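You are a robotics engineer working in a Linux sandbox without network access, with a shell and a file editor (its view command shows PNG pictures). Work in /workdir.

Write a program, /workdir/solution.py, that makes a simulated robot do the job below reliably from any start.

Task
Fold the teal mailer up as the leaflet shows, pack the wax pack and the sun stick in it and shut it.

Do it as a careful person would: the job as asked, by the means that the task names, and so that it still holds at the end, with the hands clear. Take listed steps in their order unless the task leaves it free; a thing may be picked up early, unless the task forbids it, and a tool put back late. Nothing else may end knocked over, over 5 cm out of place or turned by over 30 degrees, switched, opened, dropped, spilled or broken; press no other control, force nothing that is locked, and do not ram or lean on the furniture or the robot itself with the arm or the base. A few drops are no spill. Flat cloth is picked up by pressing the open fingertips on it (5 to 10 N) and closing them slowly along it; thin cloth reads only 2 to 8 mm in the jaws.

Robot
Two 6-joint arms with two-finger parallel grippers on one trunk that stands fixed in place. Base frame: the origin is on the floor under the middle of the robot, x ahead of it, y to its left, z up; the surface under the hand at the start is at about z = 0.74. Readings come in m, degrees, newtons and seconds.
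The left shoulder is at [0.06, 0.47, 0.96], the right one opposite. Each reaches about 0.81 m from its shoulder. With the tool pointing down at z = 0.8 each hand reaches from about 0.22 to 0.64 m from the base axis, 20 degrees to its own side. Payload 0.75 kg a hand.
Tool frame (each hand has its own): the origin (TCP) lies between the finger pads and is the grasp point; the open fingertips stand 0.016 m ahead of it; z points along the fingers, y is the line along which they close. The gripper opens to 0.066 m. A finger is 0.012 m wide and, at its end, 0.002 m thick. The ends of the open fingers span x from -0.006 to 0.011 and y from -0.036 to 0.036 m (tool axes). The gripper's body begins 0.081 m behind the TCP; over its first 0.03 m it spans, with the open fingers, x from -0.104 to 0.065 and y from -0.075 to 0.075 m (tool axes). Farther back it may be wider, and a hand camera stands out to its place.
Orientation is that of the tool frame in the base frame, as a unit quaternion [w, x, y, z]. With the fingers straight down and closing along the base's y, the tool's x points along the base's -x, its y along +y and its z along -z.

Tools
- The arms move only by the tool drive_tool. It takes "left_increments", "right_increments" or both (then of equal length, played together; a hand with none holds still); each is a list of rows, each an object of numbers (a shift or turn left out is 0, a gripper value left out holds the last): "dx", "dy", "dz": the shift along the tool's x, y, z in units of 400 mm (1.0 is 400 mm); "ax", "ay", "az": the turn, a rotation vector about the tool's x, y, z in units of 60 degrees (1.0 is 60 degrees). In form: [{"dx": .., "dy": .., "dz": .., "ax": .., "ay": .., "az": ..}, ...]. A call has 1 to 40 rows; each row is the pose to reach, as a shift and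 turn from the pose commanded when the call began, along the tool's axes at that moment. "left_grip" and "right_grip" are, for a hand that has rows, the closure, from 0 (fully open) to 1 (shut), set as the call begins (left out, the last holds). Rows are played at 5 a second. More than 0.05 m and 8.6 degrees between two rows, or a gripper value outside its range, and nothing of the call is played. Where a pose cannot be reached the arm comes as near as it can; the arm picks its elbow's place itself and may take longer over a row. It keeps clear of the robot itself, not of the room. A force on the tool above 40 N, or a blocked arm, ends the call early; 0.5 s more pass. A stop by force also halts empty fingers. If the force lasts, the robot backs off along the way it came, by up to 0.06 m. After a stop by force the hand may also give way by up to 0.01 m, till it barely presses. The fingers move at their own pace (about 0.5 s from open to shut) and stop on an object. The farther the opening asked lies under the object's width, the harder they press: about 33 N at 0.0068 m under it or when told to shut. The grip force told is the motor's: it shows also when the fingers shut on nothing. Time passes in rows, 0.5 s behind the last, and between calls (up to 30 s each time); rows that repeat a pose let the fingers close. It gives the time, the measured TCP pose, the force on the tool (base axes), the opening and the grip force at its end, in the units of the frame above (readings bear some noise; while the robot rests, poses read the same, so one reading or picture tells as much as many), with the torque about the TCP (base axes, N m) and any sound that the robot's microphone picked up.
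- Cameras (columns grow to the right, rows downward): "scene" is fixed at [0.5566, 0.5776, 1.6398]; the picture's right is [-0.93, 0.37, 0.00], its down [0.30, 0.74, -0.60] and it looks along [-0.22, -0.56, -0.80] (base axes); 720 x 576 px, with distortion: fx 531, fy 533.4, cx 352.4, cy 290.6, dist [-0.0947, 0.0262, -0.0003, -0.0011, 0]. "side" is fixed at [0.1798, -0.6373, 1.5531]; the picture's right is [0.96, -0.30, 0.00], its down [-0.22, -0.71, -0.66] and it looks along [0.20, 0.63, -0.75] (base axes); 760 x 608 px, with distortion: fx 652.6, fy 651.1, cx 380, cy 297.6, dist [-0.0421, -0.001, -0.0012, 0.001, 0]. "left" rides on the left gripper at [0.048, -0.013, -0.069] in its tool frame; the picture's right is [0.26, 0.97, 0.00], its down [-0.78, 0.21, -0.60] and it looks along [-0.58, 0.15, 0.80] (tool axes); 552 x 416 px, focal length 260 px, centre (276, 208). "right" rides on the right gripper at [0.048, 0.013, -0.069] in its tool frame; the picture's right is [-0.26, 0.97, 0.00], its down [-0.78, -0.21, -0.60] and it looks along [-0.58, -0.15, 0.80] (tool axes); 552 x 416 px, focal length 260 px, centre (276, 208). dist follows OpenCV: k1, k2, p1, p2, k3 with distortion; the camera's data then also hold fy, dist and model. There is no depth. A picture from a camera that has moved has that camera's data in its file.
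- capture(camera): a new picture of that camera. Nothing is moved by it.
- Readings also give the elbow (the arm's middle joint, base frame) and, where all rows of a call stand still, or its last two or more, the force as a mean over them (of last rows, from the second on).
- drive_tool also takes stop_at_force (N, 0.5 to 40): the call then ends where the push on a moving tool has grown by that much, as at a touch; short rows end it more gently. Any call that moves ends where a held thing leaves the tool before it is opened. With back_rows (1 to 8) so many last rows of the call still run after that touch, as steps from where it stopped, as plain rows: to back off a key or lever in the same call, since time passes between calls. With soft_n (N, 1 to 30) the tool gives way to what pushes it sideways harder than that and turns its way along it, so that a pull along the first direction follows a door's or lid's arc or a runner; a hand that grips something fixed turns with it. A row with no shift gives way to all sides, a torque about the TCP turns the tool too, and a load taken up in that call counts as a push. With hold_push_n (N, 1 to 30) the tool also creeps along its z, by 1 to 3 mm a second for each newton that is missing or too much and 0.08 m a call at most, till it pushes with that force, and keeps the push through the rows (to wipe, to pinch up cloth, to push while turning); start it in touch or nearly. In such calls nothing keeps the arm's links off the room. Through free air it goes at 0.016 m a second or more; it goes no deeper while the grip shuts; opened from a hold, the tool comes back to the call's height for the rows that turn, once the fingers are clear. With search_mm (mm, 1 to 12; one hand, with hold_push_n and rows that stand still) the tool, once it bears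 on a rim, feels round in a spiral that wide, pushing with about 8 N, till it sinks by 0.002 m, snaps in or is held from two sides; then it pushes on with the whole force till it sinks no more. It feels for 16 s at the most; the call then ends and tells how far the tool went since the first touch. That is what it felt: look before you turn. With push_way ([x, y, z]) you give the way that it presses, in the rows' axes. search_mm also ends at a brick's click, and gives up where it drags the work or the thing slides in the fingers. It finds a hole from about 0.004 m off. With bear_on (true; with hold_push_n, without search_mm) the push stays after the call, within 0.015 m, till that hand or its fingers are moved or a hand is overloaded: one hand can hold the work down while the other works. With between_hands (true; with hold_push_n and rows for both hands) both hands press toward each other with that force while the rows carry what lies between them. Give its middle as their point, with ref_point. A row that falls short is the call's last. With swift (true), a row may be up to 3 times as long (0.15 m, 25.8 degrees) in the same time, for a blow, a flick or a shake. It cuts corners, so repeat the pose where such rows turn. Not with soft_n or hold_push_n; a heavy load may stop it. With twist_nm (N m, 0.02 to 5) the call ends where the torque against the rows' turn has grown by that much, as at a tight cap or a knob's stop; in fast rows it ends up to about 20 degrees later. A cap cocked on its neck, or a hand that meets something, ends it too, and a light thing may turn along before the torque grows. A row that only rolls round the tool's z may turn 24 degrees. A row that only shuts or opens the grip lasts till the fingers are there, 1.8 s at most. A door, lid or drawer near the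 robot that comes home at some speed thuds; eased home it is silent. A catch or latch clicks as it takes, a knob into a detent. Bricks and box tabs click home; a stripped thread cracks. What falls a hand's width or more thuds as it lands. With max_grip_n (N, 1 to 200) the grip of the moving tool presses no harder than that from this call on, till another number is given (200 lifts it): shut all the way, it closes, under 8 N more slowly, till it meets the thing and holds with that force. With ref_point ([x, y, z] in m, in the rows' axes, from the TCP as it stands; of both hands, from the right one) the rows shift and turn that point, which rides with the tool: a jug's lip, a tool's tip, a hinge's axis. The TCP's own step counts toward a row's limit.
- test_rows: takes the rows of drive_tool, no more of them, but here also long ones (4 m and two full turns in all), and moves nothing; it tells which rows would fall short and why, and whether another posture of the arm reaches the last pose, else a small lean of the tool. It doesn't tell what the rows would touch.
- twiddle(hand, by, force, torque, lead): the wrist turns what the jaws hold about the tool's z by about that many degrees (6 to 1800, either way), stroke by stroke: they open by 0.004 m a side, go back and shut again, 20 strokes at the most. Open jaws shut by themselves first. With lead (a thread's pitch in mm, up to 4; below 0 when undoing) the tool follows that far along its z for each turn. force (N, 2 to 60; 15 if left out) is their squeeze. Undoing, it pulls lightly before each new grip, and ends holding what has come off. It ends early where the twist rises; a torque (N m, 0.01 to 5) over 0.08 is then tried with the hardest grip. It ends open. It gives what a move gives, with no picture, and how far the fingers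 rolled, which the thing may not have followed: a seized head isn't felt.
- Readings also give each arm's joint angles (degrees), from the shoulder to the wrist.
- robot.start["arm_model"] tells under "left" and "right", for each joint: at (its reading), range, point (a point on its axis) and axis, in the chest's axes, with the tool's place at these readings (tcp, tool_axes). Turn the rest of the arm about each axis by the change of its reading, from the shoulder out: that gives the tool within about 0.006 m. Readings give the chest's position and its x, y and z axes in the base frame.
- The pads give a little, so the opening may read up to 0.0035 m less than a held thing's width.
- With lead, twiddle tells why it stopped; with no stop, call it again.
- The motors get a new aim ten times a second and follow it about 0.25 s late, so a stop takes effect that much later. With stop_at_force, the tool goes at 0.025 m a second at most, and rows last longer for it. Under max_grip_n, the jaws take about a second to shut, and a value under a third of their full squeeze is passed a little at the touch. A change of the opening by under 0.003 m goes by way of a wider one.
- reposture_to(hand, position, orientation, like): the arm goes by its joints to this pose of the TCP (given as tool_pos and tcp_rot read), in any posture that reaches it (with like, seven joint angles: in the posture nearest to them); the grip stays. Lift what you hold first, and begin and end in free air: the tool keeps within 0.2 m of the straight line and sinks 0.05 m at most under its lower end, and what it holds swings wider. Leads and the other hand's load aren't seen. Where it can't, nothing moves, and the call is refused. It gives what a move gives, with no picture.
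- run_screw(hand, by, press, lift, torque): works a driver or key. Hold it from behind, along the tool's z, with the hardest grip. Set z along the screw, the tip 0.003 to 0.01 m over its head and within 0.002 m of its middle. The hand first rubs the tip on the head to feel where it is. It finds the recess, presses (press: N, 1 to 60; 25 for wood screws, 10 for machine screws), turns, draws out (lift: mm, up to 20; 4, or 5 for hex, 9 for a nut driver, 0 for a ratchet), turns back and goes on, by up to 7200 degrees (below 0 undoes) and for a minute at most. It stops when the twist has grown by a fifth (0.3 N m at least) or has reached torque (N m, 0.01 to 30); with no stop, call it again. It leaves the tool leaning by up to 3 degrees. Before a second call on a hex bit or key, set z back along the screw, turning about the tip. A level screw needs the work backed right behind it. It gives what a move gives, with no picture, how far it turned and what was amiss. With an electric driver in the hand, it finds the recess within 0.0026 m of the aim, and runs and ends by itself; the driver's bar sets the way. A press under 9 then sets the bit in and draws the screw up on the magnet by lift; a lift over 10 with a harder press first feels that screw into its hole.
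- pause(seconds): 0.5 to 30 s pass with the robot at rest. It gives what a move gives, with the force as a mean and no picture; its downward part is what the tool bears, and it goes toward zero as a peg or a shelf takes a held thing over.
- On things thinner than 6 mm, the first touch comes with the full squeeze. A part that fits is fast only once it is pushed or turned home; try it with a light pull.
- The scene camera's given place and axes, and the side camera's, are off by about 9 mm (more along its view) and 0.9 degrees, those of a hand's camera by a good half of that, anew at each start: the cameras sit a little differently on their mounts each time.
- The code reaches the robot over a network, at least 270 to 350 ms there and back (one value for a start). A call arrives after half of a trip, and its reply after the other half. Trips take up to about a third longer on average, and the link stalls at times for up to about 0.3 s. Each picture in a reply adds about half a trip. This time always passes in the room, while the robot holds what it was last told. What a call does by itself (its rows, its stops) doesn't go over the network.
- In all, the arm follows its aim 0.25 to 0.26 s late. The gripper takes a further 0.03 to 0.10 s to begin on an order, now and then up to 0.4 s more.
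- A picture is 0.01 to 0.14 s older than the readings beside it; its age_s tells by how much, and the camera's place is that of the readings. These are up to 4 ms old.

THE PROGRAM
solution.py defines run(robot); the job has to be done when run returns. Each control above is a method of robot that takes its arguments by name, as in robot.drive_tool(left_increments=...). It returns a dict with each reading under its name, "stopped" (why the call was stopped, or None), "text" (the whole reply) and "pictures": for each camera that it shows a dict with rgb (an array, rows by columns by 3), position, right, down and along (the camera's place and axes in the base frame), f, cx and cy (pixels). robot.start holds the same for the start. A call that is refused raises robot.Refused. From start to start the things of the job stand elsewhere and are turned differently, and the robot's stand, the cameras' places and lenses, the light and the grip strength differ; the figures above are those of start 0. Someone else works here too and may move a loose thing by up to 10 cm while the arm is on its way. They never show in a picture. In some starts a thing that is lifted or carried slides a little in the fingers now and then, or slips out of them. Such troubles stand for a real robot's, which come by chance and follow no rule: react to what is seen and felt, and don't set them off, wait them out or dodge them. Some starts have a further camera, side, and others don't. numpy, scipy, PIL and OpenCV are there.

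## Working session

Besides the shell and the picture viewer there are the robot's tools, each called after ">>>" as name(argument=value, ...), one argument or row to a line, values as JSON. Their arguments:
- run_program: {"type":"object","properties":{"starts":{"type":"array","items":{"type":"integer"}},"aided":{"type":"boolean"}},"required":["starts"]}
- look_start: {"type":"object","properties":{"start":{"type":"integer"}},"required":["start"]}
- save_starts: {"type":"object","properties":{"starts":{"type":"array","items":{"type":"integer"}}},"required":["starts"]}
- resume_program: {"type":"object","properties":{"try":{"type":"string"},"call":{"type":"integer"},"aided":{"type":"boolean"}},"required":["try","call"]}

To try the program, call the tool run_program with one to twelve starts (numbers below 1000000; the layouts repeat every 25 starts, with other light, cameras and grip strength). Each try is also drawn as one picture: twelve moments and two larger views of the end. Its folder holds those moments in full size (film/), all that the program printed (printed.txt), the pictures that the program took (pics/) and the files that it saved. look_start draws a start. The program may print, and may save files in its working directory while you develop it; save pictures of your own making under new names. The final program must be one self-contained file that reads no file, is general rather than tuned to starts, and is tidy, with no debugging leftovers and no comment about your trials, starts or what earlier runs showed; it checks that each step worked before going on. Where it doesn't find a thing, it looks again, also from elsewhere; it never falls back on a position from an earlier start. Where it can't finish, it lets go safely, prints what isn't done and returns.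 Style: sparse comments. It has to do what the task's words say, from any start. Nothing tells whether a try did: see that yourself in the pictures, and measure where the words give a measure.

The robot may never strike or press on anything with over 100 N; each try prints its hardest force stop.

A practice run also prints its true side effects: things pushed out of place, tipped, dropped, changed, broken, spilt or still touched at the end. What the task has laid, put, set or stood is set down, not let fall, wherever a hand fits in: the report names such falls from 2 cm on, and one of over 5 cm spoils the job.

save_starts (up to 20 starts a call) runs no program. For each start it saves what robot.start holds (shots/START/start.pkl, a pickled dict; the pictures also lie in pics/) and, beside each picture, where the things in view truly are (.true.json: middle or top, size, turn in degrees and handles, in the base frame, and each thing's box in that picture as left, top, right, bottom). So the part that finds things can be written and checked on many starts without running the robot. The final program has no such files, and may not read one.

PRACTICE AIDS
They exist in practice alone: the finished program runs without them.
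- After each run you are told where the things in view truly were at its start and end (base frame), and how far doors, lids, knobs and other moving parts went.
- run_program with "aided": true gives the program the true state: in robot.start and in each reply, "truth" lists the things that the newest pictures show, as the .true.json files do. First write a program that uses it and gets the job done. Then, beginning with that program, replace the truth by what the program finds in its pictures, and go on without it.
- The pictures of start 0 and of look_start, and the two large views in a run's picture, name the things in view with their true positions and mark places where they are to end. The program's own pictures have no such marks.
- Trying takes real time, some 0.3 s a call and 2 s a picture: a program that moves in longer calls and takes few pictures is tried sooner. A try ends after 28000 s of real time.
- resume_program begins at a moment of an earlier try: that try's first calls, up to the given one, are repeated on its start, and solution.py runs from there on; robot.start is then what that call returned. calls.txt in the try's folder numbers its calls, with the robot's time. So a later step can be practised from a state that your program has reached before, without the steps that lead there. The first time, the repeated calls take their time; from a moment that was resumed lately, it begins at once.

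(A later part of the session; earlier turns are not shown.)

```bash
cd /workdir; cat src/a_math.py src/b_card.py src/e_rig.py
```

```text
"""Folds the teal mailer, packs the wax pack and the sun stick in it and shuts it."""
from functools import partial

import cv2
import numpy as np
from scipy.optimize import least_squares
from scipy.spatial.transform import Rotation

MM = 0.001
TABLE = 0.74
HANDS = ('left', 'right')
SIDES = {'left': 1, 'right': -1}
OTHER = {'left': 'right', 'right': 'left'}
UP = np.array([0.0, 0.0, 1.0])
NO_PUSH = np.zeros(3)
inv = np.linalg.inv


class Trouble(Exception):
    pass


def unit(v):
    v = np.asarray(v, float)
    return v / np.linalg.norm(v)


def sin(a):
    return np.sin(np.radians(a))


def cos(a):
    return np.cos(np.radians(a))


def wrap(a):
    return (a + 180) % 360 - 180


def turn(v):
    return cv2.Rodrigues(np.array(v, float))[0]


def turn_of(R):
    return Rotation.from_matrix(R).as_rotvec()


def pose(p, R):
    T = np.eye(4)
    T[:3, :3], T[:3, 3] = R, p
    return T


def about(point, rotvec):
    R = turn(rotvec)
    return pose(point - R @ point, R)


def nudge(v):
    return pose(v[:3], turn(v[3:6]))


def twist(T):
    return np.r_[T[:3, 3], turn_of(T[:3, :3])]


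def on_table(x, y, yaw):
    return pose([x, y, TABLE], turn(UP * np.radians(yaw)))


def yaw_of(T):
    return np.degrees(np.arctan2(T[1, 0], T[0, 0]))


def place(T, P):
    return np.asarray(P) @ T[:3, :3].T + T[:3, 3]


def shifted(T, d):
    return pose(T[:3, 3] + d, T[:3, :3])


def aim(z, y):
    z = unit(z)
    x = unit(np.cross(y, z))
    return np.column_stack([x, np.cross(z, x), z])


def between(A, B, t):
    R = A[:3, :3] @ turn(t * turn_of(A[:3, :3].T @ B[:3, :3]))
    return pose(A[:3, 3] + t * (B[:3, 3] - A[:3, 3]), R)


def gap(A, B):
    v = twist(inv(A) @ B)
    return np.linalg.norm(v[:3]), np.degrees(np.linalg.norm(v[3:]))


# The mailer's frame: x toward the lid, y along the floor's long side, z up from the table.
CARD = 2.6
WALL = 63.0


def mirrored(half):
    return half + [(x, -y) for x, y in half[::-1]]


def die_cut():
    """name: (parent, hinge point, hinge axis, outline), parents first."""
    cut = {
        'floor': (None, (0, 0), (0, 1), mirrored([(49, 83.2), (-49, 83.2)])),
        'front': ('floor', (-49, 0), (0, 1),
                  mirrored([(-49, 80), (-112, 80), (-112, 11.3), (-106.3, 9), (-102.3, 3)])),
        'back': ('floor', (49, 0), (0, -1), mirrored([(112, 80), (49, 80)])),
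        'lid': ('back', (112, 0), (0, -1), mirrored([(206.5, 72), (112, 72)])),
        'tuck': ('lid', (206.5, 0), (0, -1),
                 mirrored([(263.8, 44), (262.2, 53), (257.5, 60.7), (251, 65.3), (245, 67), (206.5, 67.3)])),
    }
    ear = [(109.9, 80), (108.5, 101), (95, 125), (55.5, 125), (52, 121.5), (52, 80)]
    side = {
        'outer': ('floor', 83.2, [(49.5, 83.2), (49.5, 146.4), (-49.5, 146.4), (-49.5, 83.2)]),
        'top': ('outer', 146.4, [(46, 146.4), (46, 153.2), (-46, 153.2), (-46, 146.4)]),
        'inner': ('top', 153.2, [(45.7, 153.2), (42.7, 213.7), (-42.7, 213.7), (-45.7, 153.2)]),
        'front ear': ('front', 80, [(-x, y) for x, y in ear[::-1]]),
        'back ear': ('back', 80, ear),
        'wing': ('lid', 72, [(200, 72), (180, 126), (156, 126), (142.8, 117), (132.8, 108),
                             (125.3, 99.5), (118.8, 88.5), (112.5, 72)]),
    }
    for hand, s in SIDES.items():
        for name, (parent, y, outline) in side.items():
            cut[f'{hand} {name}'] = (f'{hand} {parent}' if parent in side else parent, (0, s * y), (s, 0),
                                     [(u, s * v) for u, v in outline[::s]])
    return {name: (parent, np.r_[point, CARD / 2] * MM, np.r_[axis, 0.0],
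                   np.array([(x, y, CARD / 2) for x, y in outline]) * MM)
            for name, (parent, point, axis, outline) in cut.items()}


PANELS = die_cut()


PANEL_NAMES = list(PANELS)
HINGES = PANEL_NAMES[1:]


def panel_poses(frame, folds):
    T = {None: frame}
    for name, (parent, point, axis, _) in PANELS.items():
        T[name] = T[parent] @ about(point, axis * np.radians(folds.get(name, 0.0)))
    return np.array([T[name] for name in PANELS])


def hangs_on(name, hinge):
    return name is not None and (name == hinge or hangs_on(PANELS[name][0], hinge))


def flat_mask(x, y):
    """The flat blank drawn on the grid with these coordinates, each panel with its number plus one."""
    mask = np.zeros((len(y), len(x)), np.uint8)
    for index, (*_, outline) in enumerate(PANELS.values()):
        px = (outline[:, :2] - [x[0], y[0]]) / (x[1] - x[0])
        cv2.fillPoly(mask, [np.int32(np.round(px * 16))], index + 1, shift=4)
    return mask


PANEL_MAP = flat_mask(*[np.arange(-600, 600) * MM / 2] * 2)


def panel_at(P):
    col, row = np.moveaxis(np.clip(np.round(P[..., :2] / (MM / 2)) + 600, 0, 1199).astype(int), -1, 0)
    return PANEL_MAP[row, col].astype(int) - 1


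def rim_samples(step=4 * MM):
    """Points along every panel's border: panel, point, outward normal, and whether it is a cut edge."""
    found = []
    for index, (*_, outline) in enumerate(PANELS.values()):
        for a, b in zip(outline, np.roll(outline, -1, 0)):
            length = np.linalg.norm(b - a)
            count = int((length - 2 * MM) / step)
            normal = np.cross(unit(b - a), UP)
            for i in range(count):
                p = a + unit(b - a) * (1.5 * MM + (length - 3 * MM) * (i + 0.5) / count)
                found.append((index, p, normal, panel_at(p + 4.5 * MM * normal) < 0, panel_at(p + MM * normal) < 0))
    return [np.array(column) for column in zip(*found)]


RIM_PANEL, RIM_POINT, RIM_NORMAL, RIM_FREE, RIM_CUT = rim_samples()
RIM_HINGES = np.array([[hangs_on(name, hinge) for hinge in HINGES] for name in PANELS])[RIM_PANEL]


TIP = np.array([3.7, 0.0, 17.0]) * MM
FULL_WIDTH = 0.066
PLAY = np.radians([0.35, 0.65, 0.46, 0.18, 0.13, 0.3])
STIFFNESS = np.array([85, 260, 260, 55, 80, 30])
TURNING = [0, 1, 3, 4, 5, 6]


def read_pose(reply, hand):
    w, x, y, z = reply[hand + '_tcp_rot']
    return pose(reply[hand + '_tool_pos'], Rotation.from_quat([x, y, z, w]).as_matrix())


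class Arm:
    """Kinematics of one arm as it is read, and the errors between that and the truth."""
    # Joint zeros, the arm's footing, the camera on the hand.
    SPREAD = np.r_[0.02, 0.01, 0.01, 0.05, 0.05, 0.05, 0.008, 0.005, 0.002, [0.006] * 3, [0.004] * 3, [0.006] * 3]

    def __init__(self, start, hand):
        model = start['arm_model'][hand]
        chest = pose(start['chest position'], np.array(start['chest axes']).T)
        self.hand = hand
        self.zero = np.radians(model['at'])[TURNING]
        self.range = np.radians(model['range'])[TURNING]
        self.points = place(chest, np.array(model['point'])[TURNING])
        self.axes = np.array([chest[:3, :3] @ unit(model['axis'][j]) for j in TURNING])
        self.home = chest @ pose(model['tcp'], turn(turn_of(np.array(model['tool_axes']).T)))
        self.mount = inv(read_pose(start, hand)) @ Picture(hand, start['pictures'][hand]).told
        self.errors = np.zeros(18)
        self.mount_errors = []
        self.read(start)
        self.told = read_pose(start, hand)
        self.aimed = self.q.copy()
        self.lead = np.zeros(6)
        self.push = NO_PUSH

    def chain(self, q):
        T, points, axes = np.eye(4), [], []
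        for point, axis, angle in zip(self.points, self.axes, q - self.zero):
            points.append(place(T, point))
            axes.append(T[:3, :3] @ axis)
            T = T @ about(point, axis * angle)
        T = T @ self.home
        return T, np.vstack([np.cross(axes, place(T, TIP) - points).T, 0.2 * np.transpose(axes)])

    def footing(self, errors):
        return shifted(about(self.points[1], errors[9:12]), errors[6:9])

    def truly(self, q, errors=None):
        errors = self.errors if errors is None else errors
        return self.footing(errors) @ self.chain(q + errors[:6])[0]

    def camera(self, q, errors=None):
        errors = self.errors if errors is None else errors
        return self.truly(q, errors) @ self.mount @ nudge(errors[12:])

    def solve(self, goal, q, wrist=True):
        """Joint readings for a true pose, the wrist bent down; without `wrist`, for the fingertip's place alone."""
        goal, q = inv(self.footing(self.errors)) @ goal, q + self.errors[:6]
        n = 6 if wrist else 3
        for _ in range(60):
            T, J = self.chain(q)
            miss = np.r_[place(goal, TIP) - place(T, TIP), 0.2 * turn_of(goal[:3, :3] @ T[:3, :3].T)][:n]
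            if np.linalg.norm(miss) < 3e-5:
                break
            dq = np.linalg.solve(J[:n, :n].T @ J[:n, :n] + 2e-5 * np.eye(n), J[:n, :n].T @ miss)
            q[:n] += dq / max(1, np.abs(dq).max() / 0.3)
        if wrist and q[4] < 0:
            q[3:] = q[3] + np.pi, -q[4], q[5] + np.pi
        q = np.radians(wrap(np.degrees(q - self.errors[:6])))
        if np.linalg.norm(miss) > 2 * MM or np.any(np.abs(q - self.range.mean(1)) > np.ptp(self.range, axis=1) / 2):
            raise Trouble(f'the {self.hand} hand cannot reach {np.round(goal[:3, 3], 3)}')
        return q

    def strain(self, q, push):
        """How far the soft joints must be led for the fingertip to exert this force."""
        return self.chain(q)[1][:3].T @ push / STIFFNESS

    def rows(self, path):
        twists = [twist(inv(self.told) @ self.chain(q)[0]) for q in path]
        return [dict(zip(('dx', 'dy', 'dz', 'ax', 'ay', 'az'), map(float, np.r_[v[:3] / 0.4, np.degrees(v[3:]) / 60])))
                for v in twists]

    def read(self, reply):
        q = np.radians(reply[self.hand + '_joint angles'])[TURNING]
        T, J = self.chain(q)
        miss = np.array(reply[self.hand + '_tool_pos']) - T[:3, 3]
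        self.q = q + J[:3].T @ np.linalg.solve(J[:3] @ J[:3].T + 0.004 * np.eye(3), miss)
        self.width = reply[self.hand + '_grip_width']
        self.force = np.array(reply[self.hand + '_ft_force'])

    @property
    def now(self):
        return self.truly(self.q)

    @property
    def command(self):
        return self.aimed + self.lead + self.strain(self.aimed, self.push)

    @property
    def goal(self):
        return self.truly(self.aimed)


class Rig:
    """Moves the arms in true coordinates and takes pictures with true camera poses."""

    def __init__(self, robot):
        self.robot = robot
        self.arms = {hand: Arm(robot.start, hand) for hand in HANDS}
        self.fixed = {name: np.zeros(6) for name in ('scene', 'side') if name in robot.start['pictures']}
        self.woods = {name: wood_tint(Picture(name, data)) for name, data in robot.start['pictures'].items()}
        self.views = []
        self.blanks = []
        self.clicks = 0
        self.carrying = False

    def drive(self, paths, **options):
        """Plays joint paths; goes on where a pinched flap has only slid out of the fingers."""
        paths = self.subdivided(paths)
        while length := len(next(iter(paths.values()))):
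            for hand, path in paths.items():
                options[hand + '_increments'] = self.arms[hand].rows(path[:40])
            try:
                reply = self.robot.drive_tool(**options)
            except self.robot.Refused as refusal:
                self.halt(paths, None)
                raise Trouble(f'a move was refused: {refusal}')
            self.clicks += 'click' in str(reply.get('heard'))
            for hand, arm in self.arms.items():
                arm.read(reply)
                if hand in paths:
                    arm.told = read_pose(reply, hand) if reply['stopped'] else arm.chain(paths[hand][:40][-1])[0]
            if reply['stopped'] and ('left the tool' not in reply['stopped'] or self.carrying):
                self.halt(paths, reply)
                raise Trouble(f'a move was stopped: {reply["stopped"]}')
            if short := [hand for hand in paths if f'{hand} hand out of reach' in reply['text']]:
                self.halt(short, reply)
                raise Trouble(f'the {short[0]} hand fell short')
            done = min(length, 40)
            if reply['stopped']:
                away = sum(np.abs(np.array(path[:40]) - self.arms[hand].q).sum(1) for hand, path in paths.items())
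                done = min(int(away.argmin()) + 1, length - 1)
            paths = self.subdivided({hand: path[done:] for hand, path in paths.items()})

    def subdivided(self, paths):
        fine = {hand: [] for hand in paths}
        last = {hand: (self.arms[hand].told, self.arms[hand].q) for hand in paths}
        for row in zip(*paths.values()):
            poses = {hand: (self.arms[hand].chain(q)[0], q) for hand, q in zip(paths, row)}
            count = int(max(np.max(np.divide(gap(last[hand][0], poses[hand][0]), (0.042, 7.6))) for hand in paths)) + 1
            for hand, q in zip(paths, row):
                fine[hand] += list(np.linspace(last[hand][1], q, count + 1)[1:])
            last = poses
        return fine

    def halt(self, hands, reply):
        for hand in hands:
            arm = self.arms[hand]
            arm.told = read_pose(reply, hand) if reply else arm.told
            arm.aimed, arm.lead, arm.push = arm.q.copy(), np.zeros(6), NO_PUSH

    def move(self, left=None, right=None, speed=100, spin=30, hold=0, swing=False, **options):
        """Takes the tools through lists of true poses, in step, at `speed` mm/s and `spin` degrees/s.

        Each pose comes paired with the force that the fingertip is to exert there.
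        Only with `swing` may a wrist go the long way round.
        """
        ways = {}
        for (hand, arm), way in zip(self.arms.items(), (left, right)):
            if way is not None:
                ways[hand] = [(arm.goal, arm.push, arm.aimed)]
                for T, push in way if isinstance(way, list) else [way]:
                    last, _, before = ways[hand][-1]
                    q = arm.solve(T, before)
                    if not swing and np.degrees(np.abs(q - before)[3:].max()) > 1.5 * gap(last, T)[1] + 60:
                        raise Trouble(f'the {hand} wrist is at its limit')
                    ways[hand].append((T, push, q))
        legs = max(map(len, ways.values())) - 1
        ways = {hand: way + way[-1:] * (legs + 1 - len(way)) for hand, way in ways.items()}

        def rows(a, b):
            shift, angle = gap(a[0], b[0])
            joint = np.degrees(np.abs(b[2] - a[2]).max())
            times = shift / MM / speed, angle / spin, joint / spin / 1.2, np.linalg.norm(a[1] - b[1]) / 25, 0.1
            return int(np.ceil(5 * max(times) - 0.01))
        counts = [max(rows(*way[i:i + 2]) for way in ways.values()) for i in range(legs)]
        plans = {}
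        for hand, way in ways.items():
            arm = self.arms[hand]
            q, lead, path = arm.aimed, arm.lead, []
            strained = q + arm.strain(q, arm.push)
            for (A, first, a), (B, second, b), count in zip(way, way[1:], counts):
                for t in np.arange(1, count + 1) / count:
                    push = first + t * (second - first)
                    q = arm.solve(between(A, B, t), a + t * (b - a), wrist=False)
                    step = q + arm.strain(q, push) - strained
                    strained, lead = strained + step, np.clip(lead + 6 * step, -PLAY, PLAY)
                    path.append(strained + lead)
            plans[hand] = q, lead, push, path + path[-1:] * hold
        for hand, plan in plans.items():
            self.arms[hand].aimed, self.arms[hand].lead, self.arms[hand].push = plan[:3]
        self.drive({hand: plan[3] for hand, plan in plans.items()}, **options)

    def miss(self, hand):
        arm = self.arms[hand]
        return place(arm.now, TIP) - place(arm.goal, TIP)

    def settle(self, *hands, within=1.2, tries=4):
        """In free air, corrects what friction has left of the last move."""
        for _ in range(tries):
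            paths = {}
            for hand in hands:
                arm = self.arms[hand]
                if np.linalg.norm(self.miss(hand)) > within * MM:
                    J = arm.chain(arm.q)[1][:3, :3]
                    short = np.r_[np.linalg.solve(J.T @ J + 0.002 * np.eye(3), J.T @ -self.miss(hand)), 0, 0, 0]
                    lag = arm.aimed + arm.lead - arm.q
                    slack = np.where(np.abs(short) > 0.0012, np.maximum(0.85 * PLAY - lag * np.sign(short), 0), 0)
                    arm.lead = np.clip(arm.lead + 0.8 * short + slack * np.sign(short), -2.5 * PLAY, 2.5 * PLAY)
                    paths[hand] = [arm.aimed + arm.lead]
            if not paths:
                return
            self.drive(paths)

    def look(self, camera):
        picture = Picture(camera, self.robot.capture(camera=camera)['pictures'][camera])
        picture.wood = self.woods[camera]
        if camera in self.arms:
            picture.joints = self.arms[camera].q.copy()
        return self.posed(picture)

    def posed(self, picture):
        if picture.camera in self.arms:
            picture.pose = self.arms[picture.camera].camera(picture.joints)
        else:
            picture.pose = picture.told @ nudge(self.fixed[picture.camera])
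        return picture

    def calibrate(self):
        """Fits the arms' and cameras' errors, and the blank's places, to all views of the flat blank."""
        names = list(self.arms) + list(self.fixed)
        parts = [arm.errors for arm in self.arms.values()] + list(self.fixed.values()) + self.blanks
        cuts = np.cumsum([len(part) for part in parts])[:-1]

        def misfit(v):
            split = np.split(v, cuts)
            errors, blanks = dict(zip(names, split)), split[len(names):]
            out = []
            for picture, lying, seen, weight in self.views:
                e = errors[picture.camera]
                if picture.camera in self.arms:
                    C = self.arms[picture.camera].camera(picture.joints, e)
                else:
                    C = picture.told @ nudge(e)
                out.append(soft(weight @ twist(inv(on_table(*blanks[lying]) @ seen) @ C), 3))
            for hand, arm in self.arms.items():
                out.append(errors[hand] / Arm.SPREAD)
                if arm.mount_errors:
                    out.append((errors[hand][12:] - np.median(arm.mount_errors, 0)) / np.repeat([0.4 * MM, 0.004], 3))
            out += [errors[name] / [0.006, 0.006, 0.012, 0.012, 0.012, 0.012] for name in self.fixed]
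            return np.concatenate(out)
        scale = np.r_[np.full(cuts[len(names) - 1], 0.01), [0.01, 0.01, 1] * len(self.blanks)]
        fit = least_squares(misfit, np.concatenate(parts), x_scale=scale, max_nfev=15, ftol=1e-3)
        split = np.split(fit.x, cuts)
        for name, errors in zip(names, split):
            if name in self.arms:
                self.arms[name].errors = errors
            else:
                self.fixed[name] = errors
        self.blanks = split[len(names):]
        return np.linalg.norm(fit.fun[:6 * len(self.views)].reshape(-1, 6), axis=1)
```

```bash
cd /workdir; cat src/f_job.py src/g_walls.py
```

```text
BASE = on_table(0, 0, 0)
HAND_CORNERS = np.array([(-110, 22, -90), (-110, -22, -90), (68, 0, -68), (5, 77, -72), (5, -77, -72)]) * MM


def pointing(heading, tilt, roll=0.0):
    """Tool axes: fingers `tilt` degrees off straight down toward `heading`; at roll 0 the jaws are level."""
    return (turn(UP * np.radians(heading)) @ turn([0, -np.radians(tilt), 0])
            @ np.diag([-1.0, 1, -1]) @ turn(UP * np.radians(roll)))


def leaning(forward, inward):
    """Angles of a tool that points down, leans by so much and closes along x."""
    R = aim([np.tan(np.radians(forward)), -np.tan(np.radians(inward)), -1], [1, 0, 0])
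    heading, tilt = np.degrees(np.arctan2(R[1, 2], R[0, 2])), np.degrees(np.arccos(-R[2, 2]))
    return heading, tilt, np.degrees(turn_of(pointing(heading, tilt).T @ R)[2])


class Hand:
    """One arm, addressed in millimetres of the mailer's frame and as if it were the left one."""

    def __init__(self, job, name):
        self.job, self.rig, self.arm = job, job.rig, job.rig.arms[name]
        self.name, self.side = name, SIDES[name]

    @property
    def other(self):
        return self.job.hands[OTHER[self.name]]

    def own(self, panel):
        return f'{self.name} {panel}'

    def at(self, point, angles, finger=0.0, push=NO_PUSH, frame=None):
        """Pose and push with the fingertip at `point`; `finger` is that tip's distance from the jaws' middle."""
        frame, mirror = self.job.frame if frame is None else frame, np.array([1, self.side, 1])
        R = pointing(self.side * angles[0], angles[1], self.side * angles[2])
        tip = TIP + [0, self.side * finger * MM, 0]
        return frame @ pose(mirror * point * MM - R @ tip, R), frame[:3, :3] @ (mirror * push)

    def tip(self):
        return place(inv(self.job.frame) @ self.arm.now, TIP) / MM * [1, self.side, 1]

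    def closure(self, width):
        return {} if width is None else {self.name + '_grip': float(np.clip(1 - width * MM / FULL_WIDTH, 0, 1))}

    def go(self, *way, jaws=None, within=None, **options):
        self.rig.move(**{self.name: list(way)}, **self.closure(jaws), **options)
        if within:
            self.rig.settle(self.name, within=within)

    def grip(self, width, rows=3, **options):
        self.rig.drive({self.name: [self.arm.command] * rows}, **self.closure(width), **options)

    def bear(self, force):
        self.go((self.arm.goal, -force * UP))

    def lift(self, height):
        T = self.arm.goal
        self.go((shifted(T, 2 * MM * UP), NO_PUSH), (shifted(T, height * MM * UP), NO_PUSH), speed=60)

    def aside(self, angles=None, jaws=None):
        """To a place beside the mailer where the wrist is free to swing, and there to these angles."""
        frame = on_table(np.clip(self.job.frame[0, 3], 0.37, 0.42), self.job.frame[1, 3], 0)
        T, _ = self.at((-20, 240, 130), angles or (0, 0, 0), frame=frame)
        way = [(shifted(self.arm.goal, place(T, TIP) - place(self.arm.goal, TIP)), NO_PUSH)]
        if angles:
            way.append((T, NO_PUSH))
        self.go(*way, speed=160, spin=50, swing=True)
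        if jaws is not None and abs(jaws * MM - self.arm.width) > 2 * MM:
            self.grip(jaws, rows=1)


class Job:
    def __init__(self, robot):
        self.rig = Rig(robot)
        self.hands = {name: Hand(self, name) for name in HANDS}
        self.left, self.right = self.hands.values()
        self.items = items()
        self.mailer = Mailer(on_table(0.38, 0, 0))
        self.leaflet = np.zeros((0, 2))
        self.pictures = []

    @property
    def frame(self):
        return self.mailer.frame

    @property
    def folds(self):
        return self.mailer.folds

    def together(self, way, **options):
        self.rig.move(*map(way, self.hands.values()), **options)

    def observe(self, worked=None):
        """Measures the mailer anew; `worked` names the panels just moved and the angles expected of them."""
        self.pictures = [self.rig.look(name) for name in (*self.rig.fixed, *HANDS)]
        self.mailer.fit(self.pictures, worked or {})

    def room(self, low, high):
        """How far ahead (mm) the leaflet begins between these distances to the left."""
        x, y = self.leaflet.T / MM
        return x[(y > low) & (y < high)].min(initial=800)

    def is_cramped(self, T):
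        """Whether a hand at this pose comes near the robot's stand or the leaflet."""
        for x, y, z in place(T, HAND_CORNERS) / MM:
            if (x < 195 and z < 850) or x > self.room(y - 40, y + 40) + 0.3 * (z - TABLE / MM) - 25:
                return True
        return False

    def withdraw(self):
        """Lets go of whatever the hands are at and takes them aside."""
        for hand in sorted(self.hands.values(), key=lambda hand: -hand.tip()[2]):
            try:
                if hand.tip()[1] < 225:
                    hand.bear(0)
                    hand.grip(max(hand.arm.width / MM + 4, 20), max_grip_n=200)
                    T = hand.arm.goal
                    back = shifted(T, -0.07 * T[:3, 2])
                    hand.go((back, NO_PUSH), (shifted(back, max(0.0, 0.09 - hand.tip()[2] * MM) * UP), NO_PUSH), speed=60)
                hand.aside()
            except Trouble as trouble:
                print(f'withdrawing: {trouble}')
        self.rig.carrying = False

    def attempt(self, what, step, done, tries=4):
        for _ in range(tries):
            if done():
                return True
            try:
                step()
            except Trouble as trouble:
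                print(f'{what}: {trouble}')
                self.withdraw()
                self.observe(dict(self.folds))
                for item in self.items:
                    item.find(self.pictures)
        return done()


SURVEY = (((-40, 80, 190), (0, 5, 0)), ((-70, 60, 110), (0, 25, 30)), ((-20, 110, 90), (-90, 15, 0)),
          ((0, 170, 60), (-100, 40, 0)), ((-20, 150, 70), (-100, 45, -80)), ((20, 100, 80), (-125, 30, -70)),
          ((-60, 120, 70), (-80, 15, -100)))


def stand_back(hand):
    return hand.at((270, 430, 230), (0, 0, 0), frame=BASE)


def note_view(rig, picture, coarse):
    """Adds a picture of the flat blank to the calibration."""
    blank = on_table(*rig.blanks[-1])
    if coarse:
        blank = find_blank([picture], rig.blanks[-1][2])[0]
    seen, weight, count = view_of_blank(picture, blank)
    if count >= 50:
        rig.views.append((picture, len(rig.blanks) - 1, seen, weight))


def survey(job):
    """Learns the errors of arms and cameras from views of the flat blank, and where the leaflet stands."""
    rig = job.rig
    rig.move(*map(stand_back, job.hands.values()), speed=200, spin=40, swing=True, left_grip=0.0, right_grip=0.0)
    pictures = [rig.look(name) for name in rig.fixed]
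    blank, match = find_blank(pictures[:1])
    if match < 0.4:
        blank, match = find_blank(pictures + [rig.look(name) for name in HANDS])
    if match < 0.4:
        raise Trouble('the flat mailer is not to be seen')
    rig.views, rig.blanks = [], [np.r_[blank[:2, 3], yaw_of(blank)]]
    for picture in pictures:
        note_view(rig, picture, True)
    above = on_table(np.clip(blank[0, 3], 0.36, 0.39), np.clip(blank[1, 3], -0.05, 0.05), 0)
    for hand in job.hands.values():
        for i, (point, angles) in enumerate(SURVEY):
            hand.go(hand.at(point, angles, frame=above), speed=200, spin=40, hold=1, swing=True)
            picture = rig.look(hand.name)
            mount = camera_on_hand(picture, hand.arm.mount, hand.arm.width)
            if mount is not None:
                hand.arm.mount_errors.append(mount)
            note_view(rig, picture, i == 0)
            misfits = rig.calibrate()
        hand.go(stand_back(hand), speed=200, spin=40, swing=True)
    blank = on_table(*rig.blanks[0])
    again = rig.look('scene')
    seen, _, count = view_of_blank(again, blank)
    moved = np.linalg.norm((again.pose @ inv(seen) - blank)[:2, 3]) > 6 * MM
    if count < 50 or moved or len(rig.views) < 10 or np.median(misfits) > 5:
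        raise Trouble('the views of the flat mailer do not agree')
    job.mailer = Mailer(blank)
    job.leaflet = find_leaflet([rig.posed(view[0]) for view in rig.views])
    job.observe()
    for item in job.items:
        seek(job, item)


PRESSING = (-100, 40, 0)
EDGEWISE = (-90, 45, -90)
INSIDE = (0, 10, 180)
OPEN = FULL_WIDTH / MM
FINGER = OPEN / 2
WORK_X = 410


def moment(angle, length):
    """About what it takes (N mm) to bend a crease of this length so far."""
    return length * 0.0095 * (10 + min(angle, 18 + 0.4 * angle))


def press_down(hand, x, y, force, angles, high):
    hand.go(hand.at((x, y, high), angles), hand.at((x, y, 9), angles), speed=120)
    hand.go(hand.at((x, y, 5), angles), hand.at((x, y, 5), angles, push=-force * UP), speed=30)


def stroke(job, x):
    """Presses both hands on the card and draws it toward lying square, `x` ahead of the robot."""
    flat = max(job.folds['back'], job.folds['front']) < 12
    centre, spread = (45, 72) if flat else (0, 143)
    start, end = place(job.frame, [centre * MM, 0, 0])[:2] / MM, np.array([x + centre, 0])
    yaw = yaw_of(job.frame)
    angle = -yaw / np.ceil(abs(yaw) / 62 + 1e-6)
    if flat and np.linalg.norm(end - start) > 30 and abs(yaw) > 10:
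        angle = 0

    def spot(hand, t, z, push=0):
        a = angle * t + (-angle / 2 if flat else yaw)
        p = start + t * (end - start) + hand.side * spread * np.array([-sin(a), cos(a)])
        return hand.at((p[0], hand.side * p[1], z), PRESSING, push=-push * UP, frame=BASE)
    job.together(lambda hand: spot(hand, 0, 60), speed=150)
    job.together(lambda hand: [spot(hand, 0, 10), spot(hand, 0, 5), spot(hand, 0, 5, 10)], speed=60)
    job.together(lambda hand: [spot(hand, t, 5, 10) for t in np.linspace(0.2, 1, 5)], speed=40, hold=1)
    job.together(lambda hand: [spot(hand, 1, 7), spot(hand, 1, 60)], speed=60)
    job.mailer.frame = on_table(*end * MM, yaw + angle) @ nudge([-centre * MM, 0, 0, 0, 0, 0])
    job.together(lambda hand: hand.at((370, 240, 130), PRESSING, frame=BASE), speed=160)
    job.observe()


def square_up(job, x, slack):
    def lies_well():
        dx, dy = job.frame[:2, 3] / MM - [x, 0]
        return abs(dx) < slack and abs(dy) < 25 and abs(yaw_of(job.frame)) < 7
    for _ in range(9):
        if lies_well():
            return
        for hand in job.hands.values():
            hand.aside(PRESSING, jaws=0)
        stroke(job, x)
    raise Trouble('the mailer does not follow the hands')


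def prise_up(hand, x, hinge, length, top, angles=EDGEWISE):
    """Pushes on the edge of a flat flap and leads it up round its hinge; returns the way round."""
    def spot(r, z, inward=0, down=0):
        return hand.at((x, hinge + r, z), angles, FINGER, (0, -inward, -down))

    def arc(t, r=length, push=0):
        return spot(r * cos(t), 1.3 + r * sin(t), push * cos(t), push * sin(t))
    hand.go(spot(length + 12, 40), spot(length + 7, 7), speed=120, within=1.2)
    hand.go(spot(length + 5, 0.5), spot(length + 5, 0.5, 0, 6), spot(length, 1, 10, 5), arc(0, push=8), speed=15, hold=1)
    hand.go(*[arc(t, push=7) for t in np.linspace(10, top, 6)], speed=25)
    return arc


def under_wall(hand, end, t, y, inward=0, extra=0):
    """The lower finger beneath the lid (end 1) or the front wall (end -1), raised by `t` degrees."""
    if end > 0:
        r, below = 105, 2
        angles = np.interp(t, (80, 150), (-85, -102)), np.interp(t, (0, 40), (58, 68)), np.interp(t, (10, 90), (-90, 0))
    else:
        r, below = 47, 2 + 3 * sin(t)
        angles = np.interp(t, (10, 60), (-90, -80)), np.interp(t, (10, 50), (58, 64)), -90
    f = moment(t, 160) / r + extra
    point = end * (49 + r * cos(t) + below * sin(t)), y, max(2.5, 1.3 + r * sin(t) - below * cos(t))
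    return hand.at(point, angles, FINGER, (-end * f * sin(t), -inward, f * cos(t)))


def lift_wall(job, hand, end):
    """Bends up a flap at the wall's side, slides a finger under it and lifts the wall off the table."""
    wall, flap = ('back', hand.own('wing')) if end > 0 else ('front', hand.own('front ear'))
    holder = hand.other
    if job.folds[flap] < 9:
        x, hinge, length, top = (168, 72, 54, 60) if end > 0 else (-75, 80, 45, 40)
        press_down(holder, x, 40, 18, (-90 if end > 0 else -105, 40, 0), 40)
        arc = prise_up(hand, x, hinge, length, top)
        hand.go(arc(top - 10, length + 8), arc(top / 3, length + 10), arc(top / 3, length + 35), speed=40)
        holder.lift(15)
        job.observe({flap: 13 if end > 0 else 28})
        if job.folds[flap] < 6:
            raise Trouble(f'the {flap} stayed flat')
    press_down(holder, -24, 15, 25, (-88, 27, 0), 20)
    angles = (-90, 58, -90)
    x, y = (160, 70) if end > 0 else (-90, 84)
    hand.go(hand.at((x, 150, 20), angles, FINGER), hand.at((x, 134, 3), angles, FINGER), within=1.2)
    hand.go(hand.at((x, 120, 2), angles, FINGER), under_wall(hand, end, 0, y, 1), speed=30)
    rise, fall = ((10, 20, 30, 45, 60, 75), (60, 45, 26)) if end > 0 else ((10, 20, 30, 45, 62), (40, 18))
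    hand.go(*[under_wall(hand, end, t, y, 2 * (end < 0)) for t in rise], speed=50)
    hand.go(*[under_wall(hand, end, t, y, extra=-0.5) for t in fall], under_wall(hand, end, fall[-1], 150), speed=80)
    holder.lift(15)
    job.observe({wall: 31 if end > 0 else 25})
    if job.folds[wall] < 13:
        raise Trouble(f'the {wall} wall stayed flat')


def crease_back(job, hand):
    low = job.folds['back'] - 6
    hand.go(under_wall(hand, 1, low, 160), under_wall(hand, 1, low, 67), speed=80)
    hand.go(*[under_wall(hand, 1, t, 67) for t in np.linspace(low, 148, 9)[1:]], speed=50)
    hand.go(under_wall(hand, 1, 155, 67, extra=2), speed=40, hold=8)
    hand.go(*[under_wall(hand, 1, t, 67) for t in (140, 120, 100, 85, 70, 60)], under_wall(hand, 1, 60, 160))


def crease_front(job, hand):
    def arc(t, extra=0):
        along, normal = np.array([-cos(t), 0, sin(t)]), np.array([sin(t), 0, cos(t)])
        point = np.array([-49, -15, 1.3]) + (63 * along - [6, 0, 17] if t < 85 else 47 * along - 5 * normal)
        push = (moment(t, 160) / 50 + extra) * normal - 3 * along * (t < 65)
        return hand.at(point, (0, np.interp(t, (20, 90), (16, 25)), 0), push=push)
    angles = (0, 16, 0)
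    hand.aside(angles, jaws=0)
    hand.go(hand.at((-95, 110, 85), angles), hand.at((-114, -15, 65), angles), hand.at((-118, -15, 6), angles), within=1.2)
    hand.go(*map(arc, (20, 35, 48, 60, 75, 90, 105, 120, 135, 146)), speed=40)
    hand.go(arc(148, 4), speed=40, hold=8)
    hand.go(*[arc(t, -2) for t in (135, 115, 95, 75, 66)], hand.at((-90, -15, 90), angles),
            hand.at((-80, 130, 110), angles), speed=80)


def raise_wall(job, end):
    """Stands the back (end 1) or front wall up by folding it right over, so that it springs back to upright."""
    wall = 'back' if end > 0 else 'front'
    hand = job.right if end > 0 and job.room(-330, -120) > job.room(120, 330) + 20 else job.left
    x = WORK_X
    if end > 0:
        reach = min(job.room(-110, 110) - 293, job.room(*sorted((hand.side * 120, hand.side * 330))) - 283)
        x = np.clip(reach, 305, 360)

    def get_ready(x):
        square_up(job, x, 12)
        hand.other.aside(PRESSING, jaws=0)
        hand.aside(EDGEWISE, jaws=OPEN)
        job.observe()
    get_ready(x if job.folds[wall] < 13 else max(x, 350))
    if job.folds[wall] < 13:
        lift_wall(job, hand, end)
        if job.frame[0, 3] < 0.333:
            get_ready(350)
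    press_down(hand.other, -5, 143, 25, PRESSING, 20)
    (crease_back if end > 0 else crease_front)(job, hand)
    hand.other.lift(40)
    for each in job.hands.values():
        each.aside()
    job.observe({wall: 78})


def fold_ear(job, hand, end):
    t = job.folds['back' if end > 0 else 'front']
    along, normal = np.array([end * cos(t), 0, sin(t)]), np.array([-end * sin(t), 0, cos(t)])

    def spot(inside, y, e=0, push=NO_PUSH, r=17):
        if end > 0:
            angles = np.interp(e, (0, 45, 90, 140), (-90, -80, -68, -61)), 51, np.interp(e, (30, 90, 130), (-45, -65, -80))
        else:
            angles = np.interp(e, (45, 90, 130, 162), (-82, -84, -92, -106)), 53, np.interp(e, (90, 130), (-28, -20))
        point = np.array([end * 49, y, 1.3]) + r * along + inside * normal
        return hand.at((*point[:2], max(point[2], 16)), angles, 0, push)

    def arc(e):
        s = np.interp(e, (60, 130), (33, 26))
        return spot(s * sin(e) - 1.3 * cos(e) - 5 * np.tanh(3 * cos(e)), 80 + s * cos(e) + 1.3 * sin(e), e,
                    moment(e, 58) / s * (cos(e) * normal - [0, sin(e), 0]))
    hand.go(spot(10, 200, r=70), spot(-22, 150, r=25), spot(-22, 115), spin=45, within=2)
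    hand.go(*map(arc, (0, 20, 45, 70, 95, 120, 140, 155, 170 if end > 0 else 163)), speed=40)
    hand.go(*map(arc, (150, 120, 90)), spot(30, 150, 50, r=25), spot(20, 200, 50, r=90), speed=80)


def unfolded_ears(job, hand):
    return [end for end, ear in ((1, 'back ear'), (-1, 'front ear')) if job.folds[hand.own(ear)] < 65]


def fold_ears(job, hand):
    square_up(job, WORK_X, 28)
    holder = hand.other
    hand.aside((-90, 51, -45), jaws=0)
    holder.aside(INSIDE, jaws=30)
    job.observe()
    holder.go(holder.at((-10, 120, 90), INSIDE))
    press_down(holder, -3, 34, 22, INSIDE, 80)
    for end in unfolded_ears(job, hand):
        fold_ear(job, hand, end)
        if end < 0:
            break
        job.observe({hand.own('back ear'): 92})
    holder.lift(80)
    holder.go(holder.at((-20, 200, 100), INSIDE))
    for each in job.hands.values():
        each.aside()
    job.observe({hand.own('back ear'): 92, hand.own('front ear'): 86})
```

```bash
cd /workdir; cat src/h_sides.py src/i_items.py src/j_lid.py src/z_run.py
```

```text
CLAMPING = (-90, 42, 180)
ROLLING = (0, 22, 180)
SIDE_PANELS = ('outer', 'top', 'inner')


def on_inner_wall(outer, top, inner, r):
    """Point (y, z) on the outside of the inner wall, `r` from its hinge, and the way in which it folds."""
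    def toward(angle):
        return np.array([cos(angle), sin(angle)])
    normal = toward(outer + top + inner + 90)
    hinge = np.array([83.2, 1.3]) + 63.2 * toward(outer) + 6.8 * toward(outer + top)
    return hinge + r * toward(outer + top + inner) - 1.3 * normal, normal


def clamp_front(job, hand):
    """Pinches the front wall, which stands it upright and holds the mailer."""
    x = -49 - 55 * cos(job.folds['front'])
    hand.go(hand.at((x - 10, 110, 110), CLAMPING))
    hand.go(hand.at((x, 40, 80), CLAMPING), hand.at((x, 26, 49), CLAMPING), speed=60, within=1.2)
    hand.grip(0)
    hand.bear(10)
    if hand.arm.width < 0.4 * MM:
        raise Trouble('the front wall is not between the fingers')
    job.mailer.frame = job.frame @ nudge([0.9 * (x + 49) * MM, 0, 0, 0, 0, 0])
    job.observe({'front': 90})


def unclamp_front(hand):
    hand.bear(0)
    hand.grip(30)
    hand.go(hand.at((-52, 45, 85), CLAMPING), hand.at((-60, 150, 110), CLAMPING))
    hand.aside()


def push_back_upright(job, hand):
    angles = (-112, 50, 90)
    hand.aside(angles, jaws=0)
    behind = 49 + 48 * cos(job.folds['back']) / sin(job.folds['back']) + 16
    way = [hand.at((behind + 20, 230, 100), angles), hand.at((behind + 20, 170, 70), angles), hand.at((behind, 70, 48), angles)]
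    hand.go(*way)
    hand.go(hand.at((55, 70, 48), angles), speed=40)
    hand.go(*way[::-1])
    hand.aside(EDGEWISE, jaws=OPEN)
    job.observe({'back': 84})


def lift_side(job, hand):
    """Bends up the inner wall, slides a finger under it and lifts the whole side flap."""
    x, angles = -28, (-88, 52, -90)

    def spot(y, z, push=(0, 0)):
        return hand.at((x, y, z), angles, FINGER, (0, *push))
    arc = prise_up(hand, x, 150, 63.7, 42, (-88, 45, -90))
    hand.go(arc(48, 60, 3), speed=25)
    hand.go(arc(35, 68), arc(15, 72), spot(224, 4), spot(219, 2.5), spot(198, 2.5), speed=50)
    stages = (3, 10, 12), (20, 12, 12), (40, 14, 14), (60, 16, 16), (85, 18, 18)
    hand.go(*[spot(*point, normal) for point, normal in (on_inner_wall(*folds, 44) for folds in stages)], speed=50)
    hand.go(spot(115, 105), spot(165, 95), spot(215, 90))


def roll_side(job, hand):
    """Rolls the lifted flap over the ears with the back of the inner finger."""
    width = 36

    def spot(y, z, push=(0, 0)):
        return hand.at((-2, y, z), ROLLING, width / 2, (0, *push))
    folds = [job.folds[hand.own(panel)] for panel in SIDE_PANELS]
    y, z = on_inner_wall(*folds, 62)[0][0], on_inner_wall(*folds, 15)[0][1]
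    hand.go(hand.at((-22, y + 85, z + 30), ROLLING), spot(y + 35, z), jaws=width)
    stages = (65, 15, 15, 18), (90, 25, 15, 18), (90, 50, 15, 18), (90, 75, 15, 18), (90, 88, 15, 19), (90, 88, 35, 24)
    hand.go(*[spot(*point, 2 * normal) for point, normal in (on_inner_wall(*stage) for stage in stages)],
            spot(55, 34, (0, -2)), speed=30)


def latch_side(job, hand):
    """Pinches the doubled wall at its foot and rocks it, so that the tabs drop into their slots."""
    angles = (0, 17, 180)

    def rocked(angle, push=0):
        T, push = hand.at((6, 80, 14), angles, push=-push * UP)
        return about(place(T, TIP), job.frame[:3, 0] * np.radians(hand.side * angle)) @ T, push
    clicks = job.rig.clicks
    hand.go(hand.at((6, 54, 12), angles, 16), speed=25, jaws=32)
    hand.go(rocked(0), speed=15, hold=3, jaws=0)
    for angle in (10, -6, 13):
        hand.go(rocked(angle, 10), hold=2)
        if job.rig.clicks > clicks:
            break
    hand.go(rocked(0), jaws=25)
    hand.go(hand.at((6, 80, 85), ROLLING), hand.at((-30, 190, 120), ROLLING))


def side_is_up(job, hand):
    outer, top, inner = (job.folds[hand.own(panel)] for panel in SIDE_PANELS)
    return outer > 80 and outer + top + inner > 255


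def fold_side(job, hand):
    outer, top, inner = map(hand.own, SIDE_PANELS)
    hand.aside(EDGEWISE, jaws=OPEN)
    hand.other.aside(CLAMPING, jaws=33)
    job.observe()
    clamp_front(job, hand.other)
    if job.folds['back'] < 81:
        push_back_upright(job, hand)
    if job.folds[outer] < 25:
        lift_side(job, hand)
        job.observe({outer: 44, top: 9, inner: 9})
    if job.folds[outer] < 25:
        raise Trouble('the side flap stayed down')
    hand.aside(ROLLING)
    roll_side(job, hand)
    latch_side(job, hand)
    hand.aside()
    unclamp_front(hand.other)
    job.observe({outer: 90, top: 82, inner: 98, 'front': 88})


PACKING = (0, 14, 180)
PARKED = (440, 440)
PARKED_HEADING = 50


def seek(job, item):
    """Finds the item in the latest pictures, else by looking over the table with the hands."""
    if item.find(job.pictures):
        return
    for point in ((330, 300, 230), (430, 380, 230), (330, 200, 230)):
        for hand in job.hands.values():
            hand.aside((0, 0, 0))
            hand.go(hand.at(point, (0, 0, 0), frame=BASE), speed=160)
        job.observe()
        if item.find(job.pictures):
            return
    raise Trouble(f'the {item.name} is not to be seen')


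def grasp_of(hand, item, tilts):
    """The item's frame, turned end for end if that suits the wrist, and the tool's angles in it."""
    easy = hand.arm.solve(hand.at((*PARKED, 60), (PARKED_HEADING, 14, 180), frame=BASE)[0], hand.arm.aimed)
    found = []
    for rank, tilt in enumerate(tilts):
        for frame in (item.frame, item.frame @ nudge([0, 0, 0, 0, 0, np.pi])):
            angles = (0, tilt, 180)
            try:
                low, high = (hand.at((2, 0, z), angles, frame=frame)[0] for z in (8, 110))
                q = np.degrees([hand.arm.solve(T, easy) for T in (low, high)])
            except Trouble:
                continue
            awkward = (q[:, 4].min() < 18 or np.abs(q[:, 5]).max() > 165) + 2 * hand.job.is_cramped(low)
            found.append((1000 * awkward + 60 * rank + abs(q[0, 5] - np.degrees(easy[5])), frame, angles))
    if not found:
        raise Trouble(f'the {item.name} is out of reach')
    return min(found, key=lambda grasp: grasp[0])[1:]


def level_way(start, end):
    """A straight way along which the tool keeps its lean."""
    angle = turn_of(end[0][:3, :3] @ start[0][:3, :3].T)
    return [(pose(start[0][:3, 3] + t * (end[0] - start[0])[:3, 3], turn(t * angle) @ start[0][:3, :3]), NO_PUSH)
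            for t in np.linspace(0, 1, 6)]


def pick(job, hand, item, tilts):
    """Grips the item across its width, looking again on the way down; returns its frame and the tool's angles."""
    hand.aside(PACKING, jaws=OPEN)
    frame, angles = grasp_of(hand, item, tilts)
    heights = [110, 45]
    for _ in range(6):
        hand.go(hand.at((2, 0, heights[0]), angles, frame=frame), speed=130, spin=50, swing=heights[0] > 100)
        if not item.find([job.rig.look(hand.name)]):
            raise Trouble(f'the {item.name} is no longer there')
        aimed, (frame, angles) = frame, grasp_of(hand, item, tilts)
        shift, angle = gap(aimed, frame)
        if shift > 12 * MM or angle > 15:
            heights = [110, 45]
        elif not (heights := heights[1:]):
            break
    else:
        raise Trouble(f'the {item.name} does not stay in place')
    hand.go(hand.at((2, 0, 30), angles, frame=frame), hand.at((2, 0, 8), angles, frame=frame), speed=60, within=1.5)
    hand.grip(0, rows=7, max_grip_n=20)
    if abs(hand.arm.width - item.size[1]) > 5 * MM:
        hand.grip(OPEN, max_grip_n=200)
        hand.lift(100)
        raise Trouble(f'the {item.name} is not between the fingers')
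    job.rig.carrying = True
    return frame, angles


def release(job, hand, width):
    job.rig.carrying = False
    hand.grip(width, max_grip_n=200)


def nearest_hand(job, item):
    return job.left if item.frame[1, 3] > 0 else job.right


def is_parked(item):
    x, y = item.frame[:2, 3] / MM
    return abs(y) > 405 and 300 < x < 520


def park(job, item):
    """Puts the item where neither the card nor the hands pass."""
    seek(job, item)
    hand = nearest_hand(job, item)
    frame, angles = pick(job, hand, item, (14, 0, 28))
    over, down = [hand.at((*PARKED, z), (PARKED_HEADING, *angles[1:]), frame=BASE) for z in (20, 7.5)]
    hand.go(*level_way(hand.at((2, 0, 20), angles, frame=frame), over), down, speed=80, hold=1)
    release(job, hand, OPEN)
    hand.lift(100)
    hand.aside()
    job.observe()
    seek(job, item)


def is_packed(job, item):
    corners = place(inv(job.frame) @ item.frame, item.corners) / MM
    return np.all(np.abs(corners[:, :2]) < (53, 56))


def pack(job, item):
    seek(job, item)
    hand = nearest_hand(job, item)
    hand.other.aside(PACKING)
    frame, angles = pick(job, hand, item, (14,))
    y = hand.side * item.slot

    def held(z):
        T, push = hand.at((6, y, z), PACKING)
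        return about(place(T, TIP), job.frame[:3, 0] * np.radians(5) * np.sign(item.slot)) @ T, push
    hand.go(*level_way(hand.at((2, 0, 20), angles, frame=frame), hand.at((0, 170, 22), PACKING)))
    hand.go(hand.at((0, 150, 92), PACKING), held(92), held(22), speed=80, within=1.2)
    hand.go(held(10.5), speed=30, hold=1)
    release(job, hand, item.size[1] / MM + 4)
    hand.go(held(100), hand.at((-10, 150, 120), PACKING))
    hand.aside()
    job.observe()
    seek(job, item)


SIDELONG = (-90, 67, 180)
ASTRIDE = 38


def lid_x(job):
    return 49 + 63 * cos(job.folds['back'])


def lid_gape(job):
    return 180 - job.folds['back'] - job.folds['lid']


def grip_lid(job, hand):
    x, angles = lid_x(job), (-90, 52, 180)
    hand.go(hand.at((x, 170, 190), angles), jaws=60)
    hand.go(hand.at((x, 70, 170), angles), hand.at((x, 10, 151), angles), speed=80, within=2)
    hand.grip(0)
    hand.bear(15)


def on_wing(job, hand, angle, width):
    point = lid_x(job) - 40 * sin(angle) + 3.6 * cos(angle) - 1.2, 72 + 40 * cos(angle) + 3.5 * sin(angle), 106
    return hand.at(point, SIDELONG, width / 2, (-cos(angle), -sin(angle), 0))


def fold_wing(job, hand):
    """Sweeps the wing round with one finger and pinches it flat on the lid, which then stays held."""
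    x, width = lid_x(job), 56
    hand.go(hand.at((x + 22, 170, 150), SIDELONG, width / 2), spin=45, jaws=width)
    hand.go(hand.at((x + 18, 112, 106), SIDELONG, width / 2), within=2)
    hand.go(*[on_wing(job, hand, angle, width) for angle in (0, 25, 50, 75, 100, 125, 150, 165)], speed=40)
    hand.go(hand.at((x - 1.5, 32, 106), SIDELONG), speed=45, hold=4, jaws=0)
    hand.bear(15)


def release_wing(job, hand):
    hand.bear(0)
    hand.go(on_wing(job, hand, 130, 60), speed=60, jaws=60)
    hand.go(on_wing(job, hand, 95, 60), on_wing(job, hand, 60, 60), hand.at((lid_x(job) - 5, 170, 150), SIDELONG))
    hand.aside()


def fold_tuck(job, hand):
    x = lid_x(job)

    def turned(fold, y=49, z=191):
        T, push = hand.at((x, y, z), (-90, 76, 180))
        return about(place(job.frame, np.array([x, 0, 158.5]) * MM), -job.frame[:3, 1] * np.radians(fold)) @ T, push
    hand.bear(0)
    hand.go(hand.at((x, 60, 185), (-90, 60, 180)), turned(0), jaws=26, within=2)
    hand.grip(0)
    hand.go(*map(turned, (20, 40, 60, 80, 100, 118)), spin=40, hold=3)
    hand.go(*map(turned, (100, 85, 70)), spin=40)
    hand.grip(30, rows=2)
    hand.go(turned(70, 140, 215))


def flaps_are_in(job):
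    return min(job.folds['left wing'], job.folds['right wing']) > 85 and job.folds['tuck'] > 45


def fold_flaps(job):
    left, right = job.left, job.right
    for hand in (left, right):
        hand.aside(SIDELONG)
    job.observe()
    tuck_is_flat = job.folds['tuck'] <= 45
    if tuck_is_flat:
        grip_lid(job, right)
    fold_wing(job, left)
    if tuck_is_flat:
        fold_tuck(job, right)
    fold_wing(job, right)
    for hand in (right, left):
        release_wing(job, hand)
    job.observe({'left wing': 102, 'right wing': 100, 'tuck': 62})


def hold_wall(hand):
    angles = (-90, 48, 90)
    hand.go(hand.at((-15, 130, 100), angles), hand.at((-15, 81, 76), angles), within=1.2)
    hand.go(hand.at((-15, 81, 67), angles), hand.at((-15, 81, 67), angles, push=-12 * UP), speed=30)


def on_lid(job, hand, gape, inset, forward, off=2.5, push=1.0):
    """The rear finger on the lid, `inset` from its ridge, with the lid `gape` degrees open."""
    normal = np.array([sin(gape), cos(gape)])
    x, z = [lid_x(job), 64] + (94.5 - inset) * np.array([-cos(gape), sin(gape)]) + off * normal
    angles = leaning(forward, np.interp(gape, (30, 90), (15, 32)))
    return hand.at((x, 20, z), angles, ASTRIDE / 2, (-push * normal[0], 0, -push * normal[1]))


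def astride(job, hand, gape, fold):
    """One finger on the lid and the other on the tuck, bending it in by `fold` degrees."""
    forward = np.interp(gape, (25, 50, 90), (28, 8, -8))
    inset = (2.5 + ASTRIDE * sin(gape - fold + forward) - 2.5 * cos(fold)) / -sin(fold)
    return on_lid(job, hand, gape, inset, forward)


def shut_lid(job):
    hand, holder = job.left, job.right
    holder.aside((-90, 48, 90), jaws=0)
    hand.aside(leaning(0, 45), jaws=ASTRIDE)
    job.observe()
    hold_wall(holder)
    gape = lid_gape(job)
    if gape > 25:
        hand.go(hand.at((20, 170, 225), leaning(0, 45)), on_lid(job, hand, gape, -38, -8, 7), spin=45, within=2)
        hand.go(on_lid(job, hand, gape, -16, -8, 7), on_lid(job, hand, gape, 8, -8, 5), speed=30)
        stages = (78, 108), (66, 110), (54, 110), (42, 110), (34, 110), (25, 106)
        hand.go(*[astride(job, hand, *stage) for stage in stages if stage[0] < gape],
                on_lid(job, hand, 22, 26, 10), speed=30)
    else:
        hand.go(hand.at((-20, 100, 140), leaning(0, 15)), on_lid(job, hand, gape + 10, 22, -4))
    hand.go(on_lid(job, hand, 16, 22, -4), on_lid(job, hand, 7, 22, -8), on_lid(job, hand, -1, 22, -8, push=6),
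            speed=20, hold=15)
    for each in (hand, holder):
        each.lift(60)
        each.aside()
    job.observe({'lid': 180 - job.folds['back'], 'tuck': 90, 'left wing': 90, 'right wing': 90})


def stages(job):
    """What is to be done, in the leaflet's order: name, step, and the test that it is done."""
    yield 'finding the mailer', partial(survey, job), lambda: all(item.frame is not None for item in job.items)
    for item in job.items:
        yield f'making room for the {item.name}', partial(park, job, item), partial(is_parked, item)
    yield 'raising the back wall', partial(raise_wall, job, 1), lambda: job.folds['back'] > 55
    yield 'raising the front wall', partial(raise_wall, job, -1), lambda: job.folds['front'] > 55
    for hand in (job.left, job.right):
        yield f'folding the {hand.name} ears', partial(fold_ears, job, hand), lambda hand=hand: not unfolded_ears(job, hand)
    for hand in (job.right, job.left):
        yield f'folding the {hand.name} side', partial(fold_side, job, hand), partial(side_is_up, job, hand)
    for item in job.items:
        yield f'packing the {item.name}', partial(pack, job, item), partial(is_packed, job, item)
    yield 'folding the wings and the tuck', partial(fold_flaps, job), partial(flaps_are_in, job)
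    yield 'shutting the lid', partial(shut_lid, job), lambda: lid_gape(job) < 4


def work(job):
    plan = list(stages(job))
    for index, stage in enumerate(plan):
        if not job.attempt(*stage):
            print('Not done:', '; '.join(name for name, *_ in plan[index:]))
            return
    print('The mailer is folded, packed and shut.')


def run(robot):
    work(Job(robot))
```

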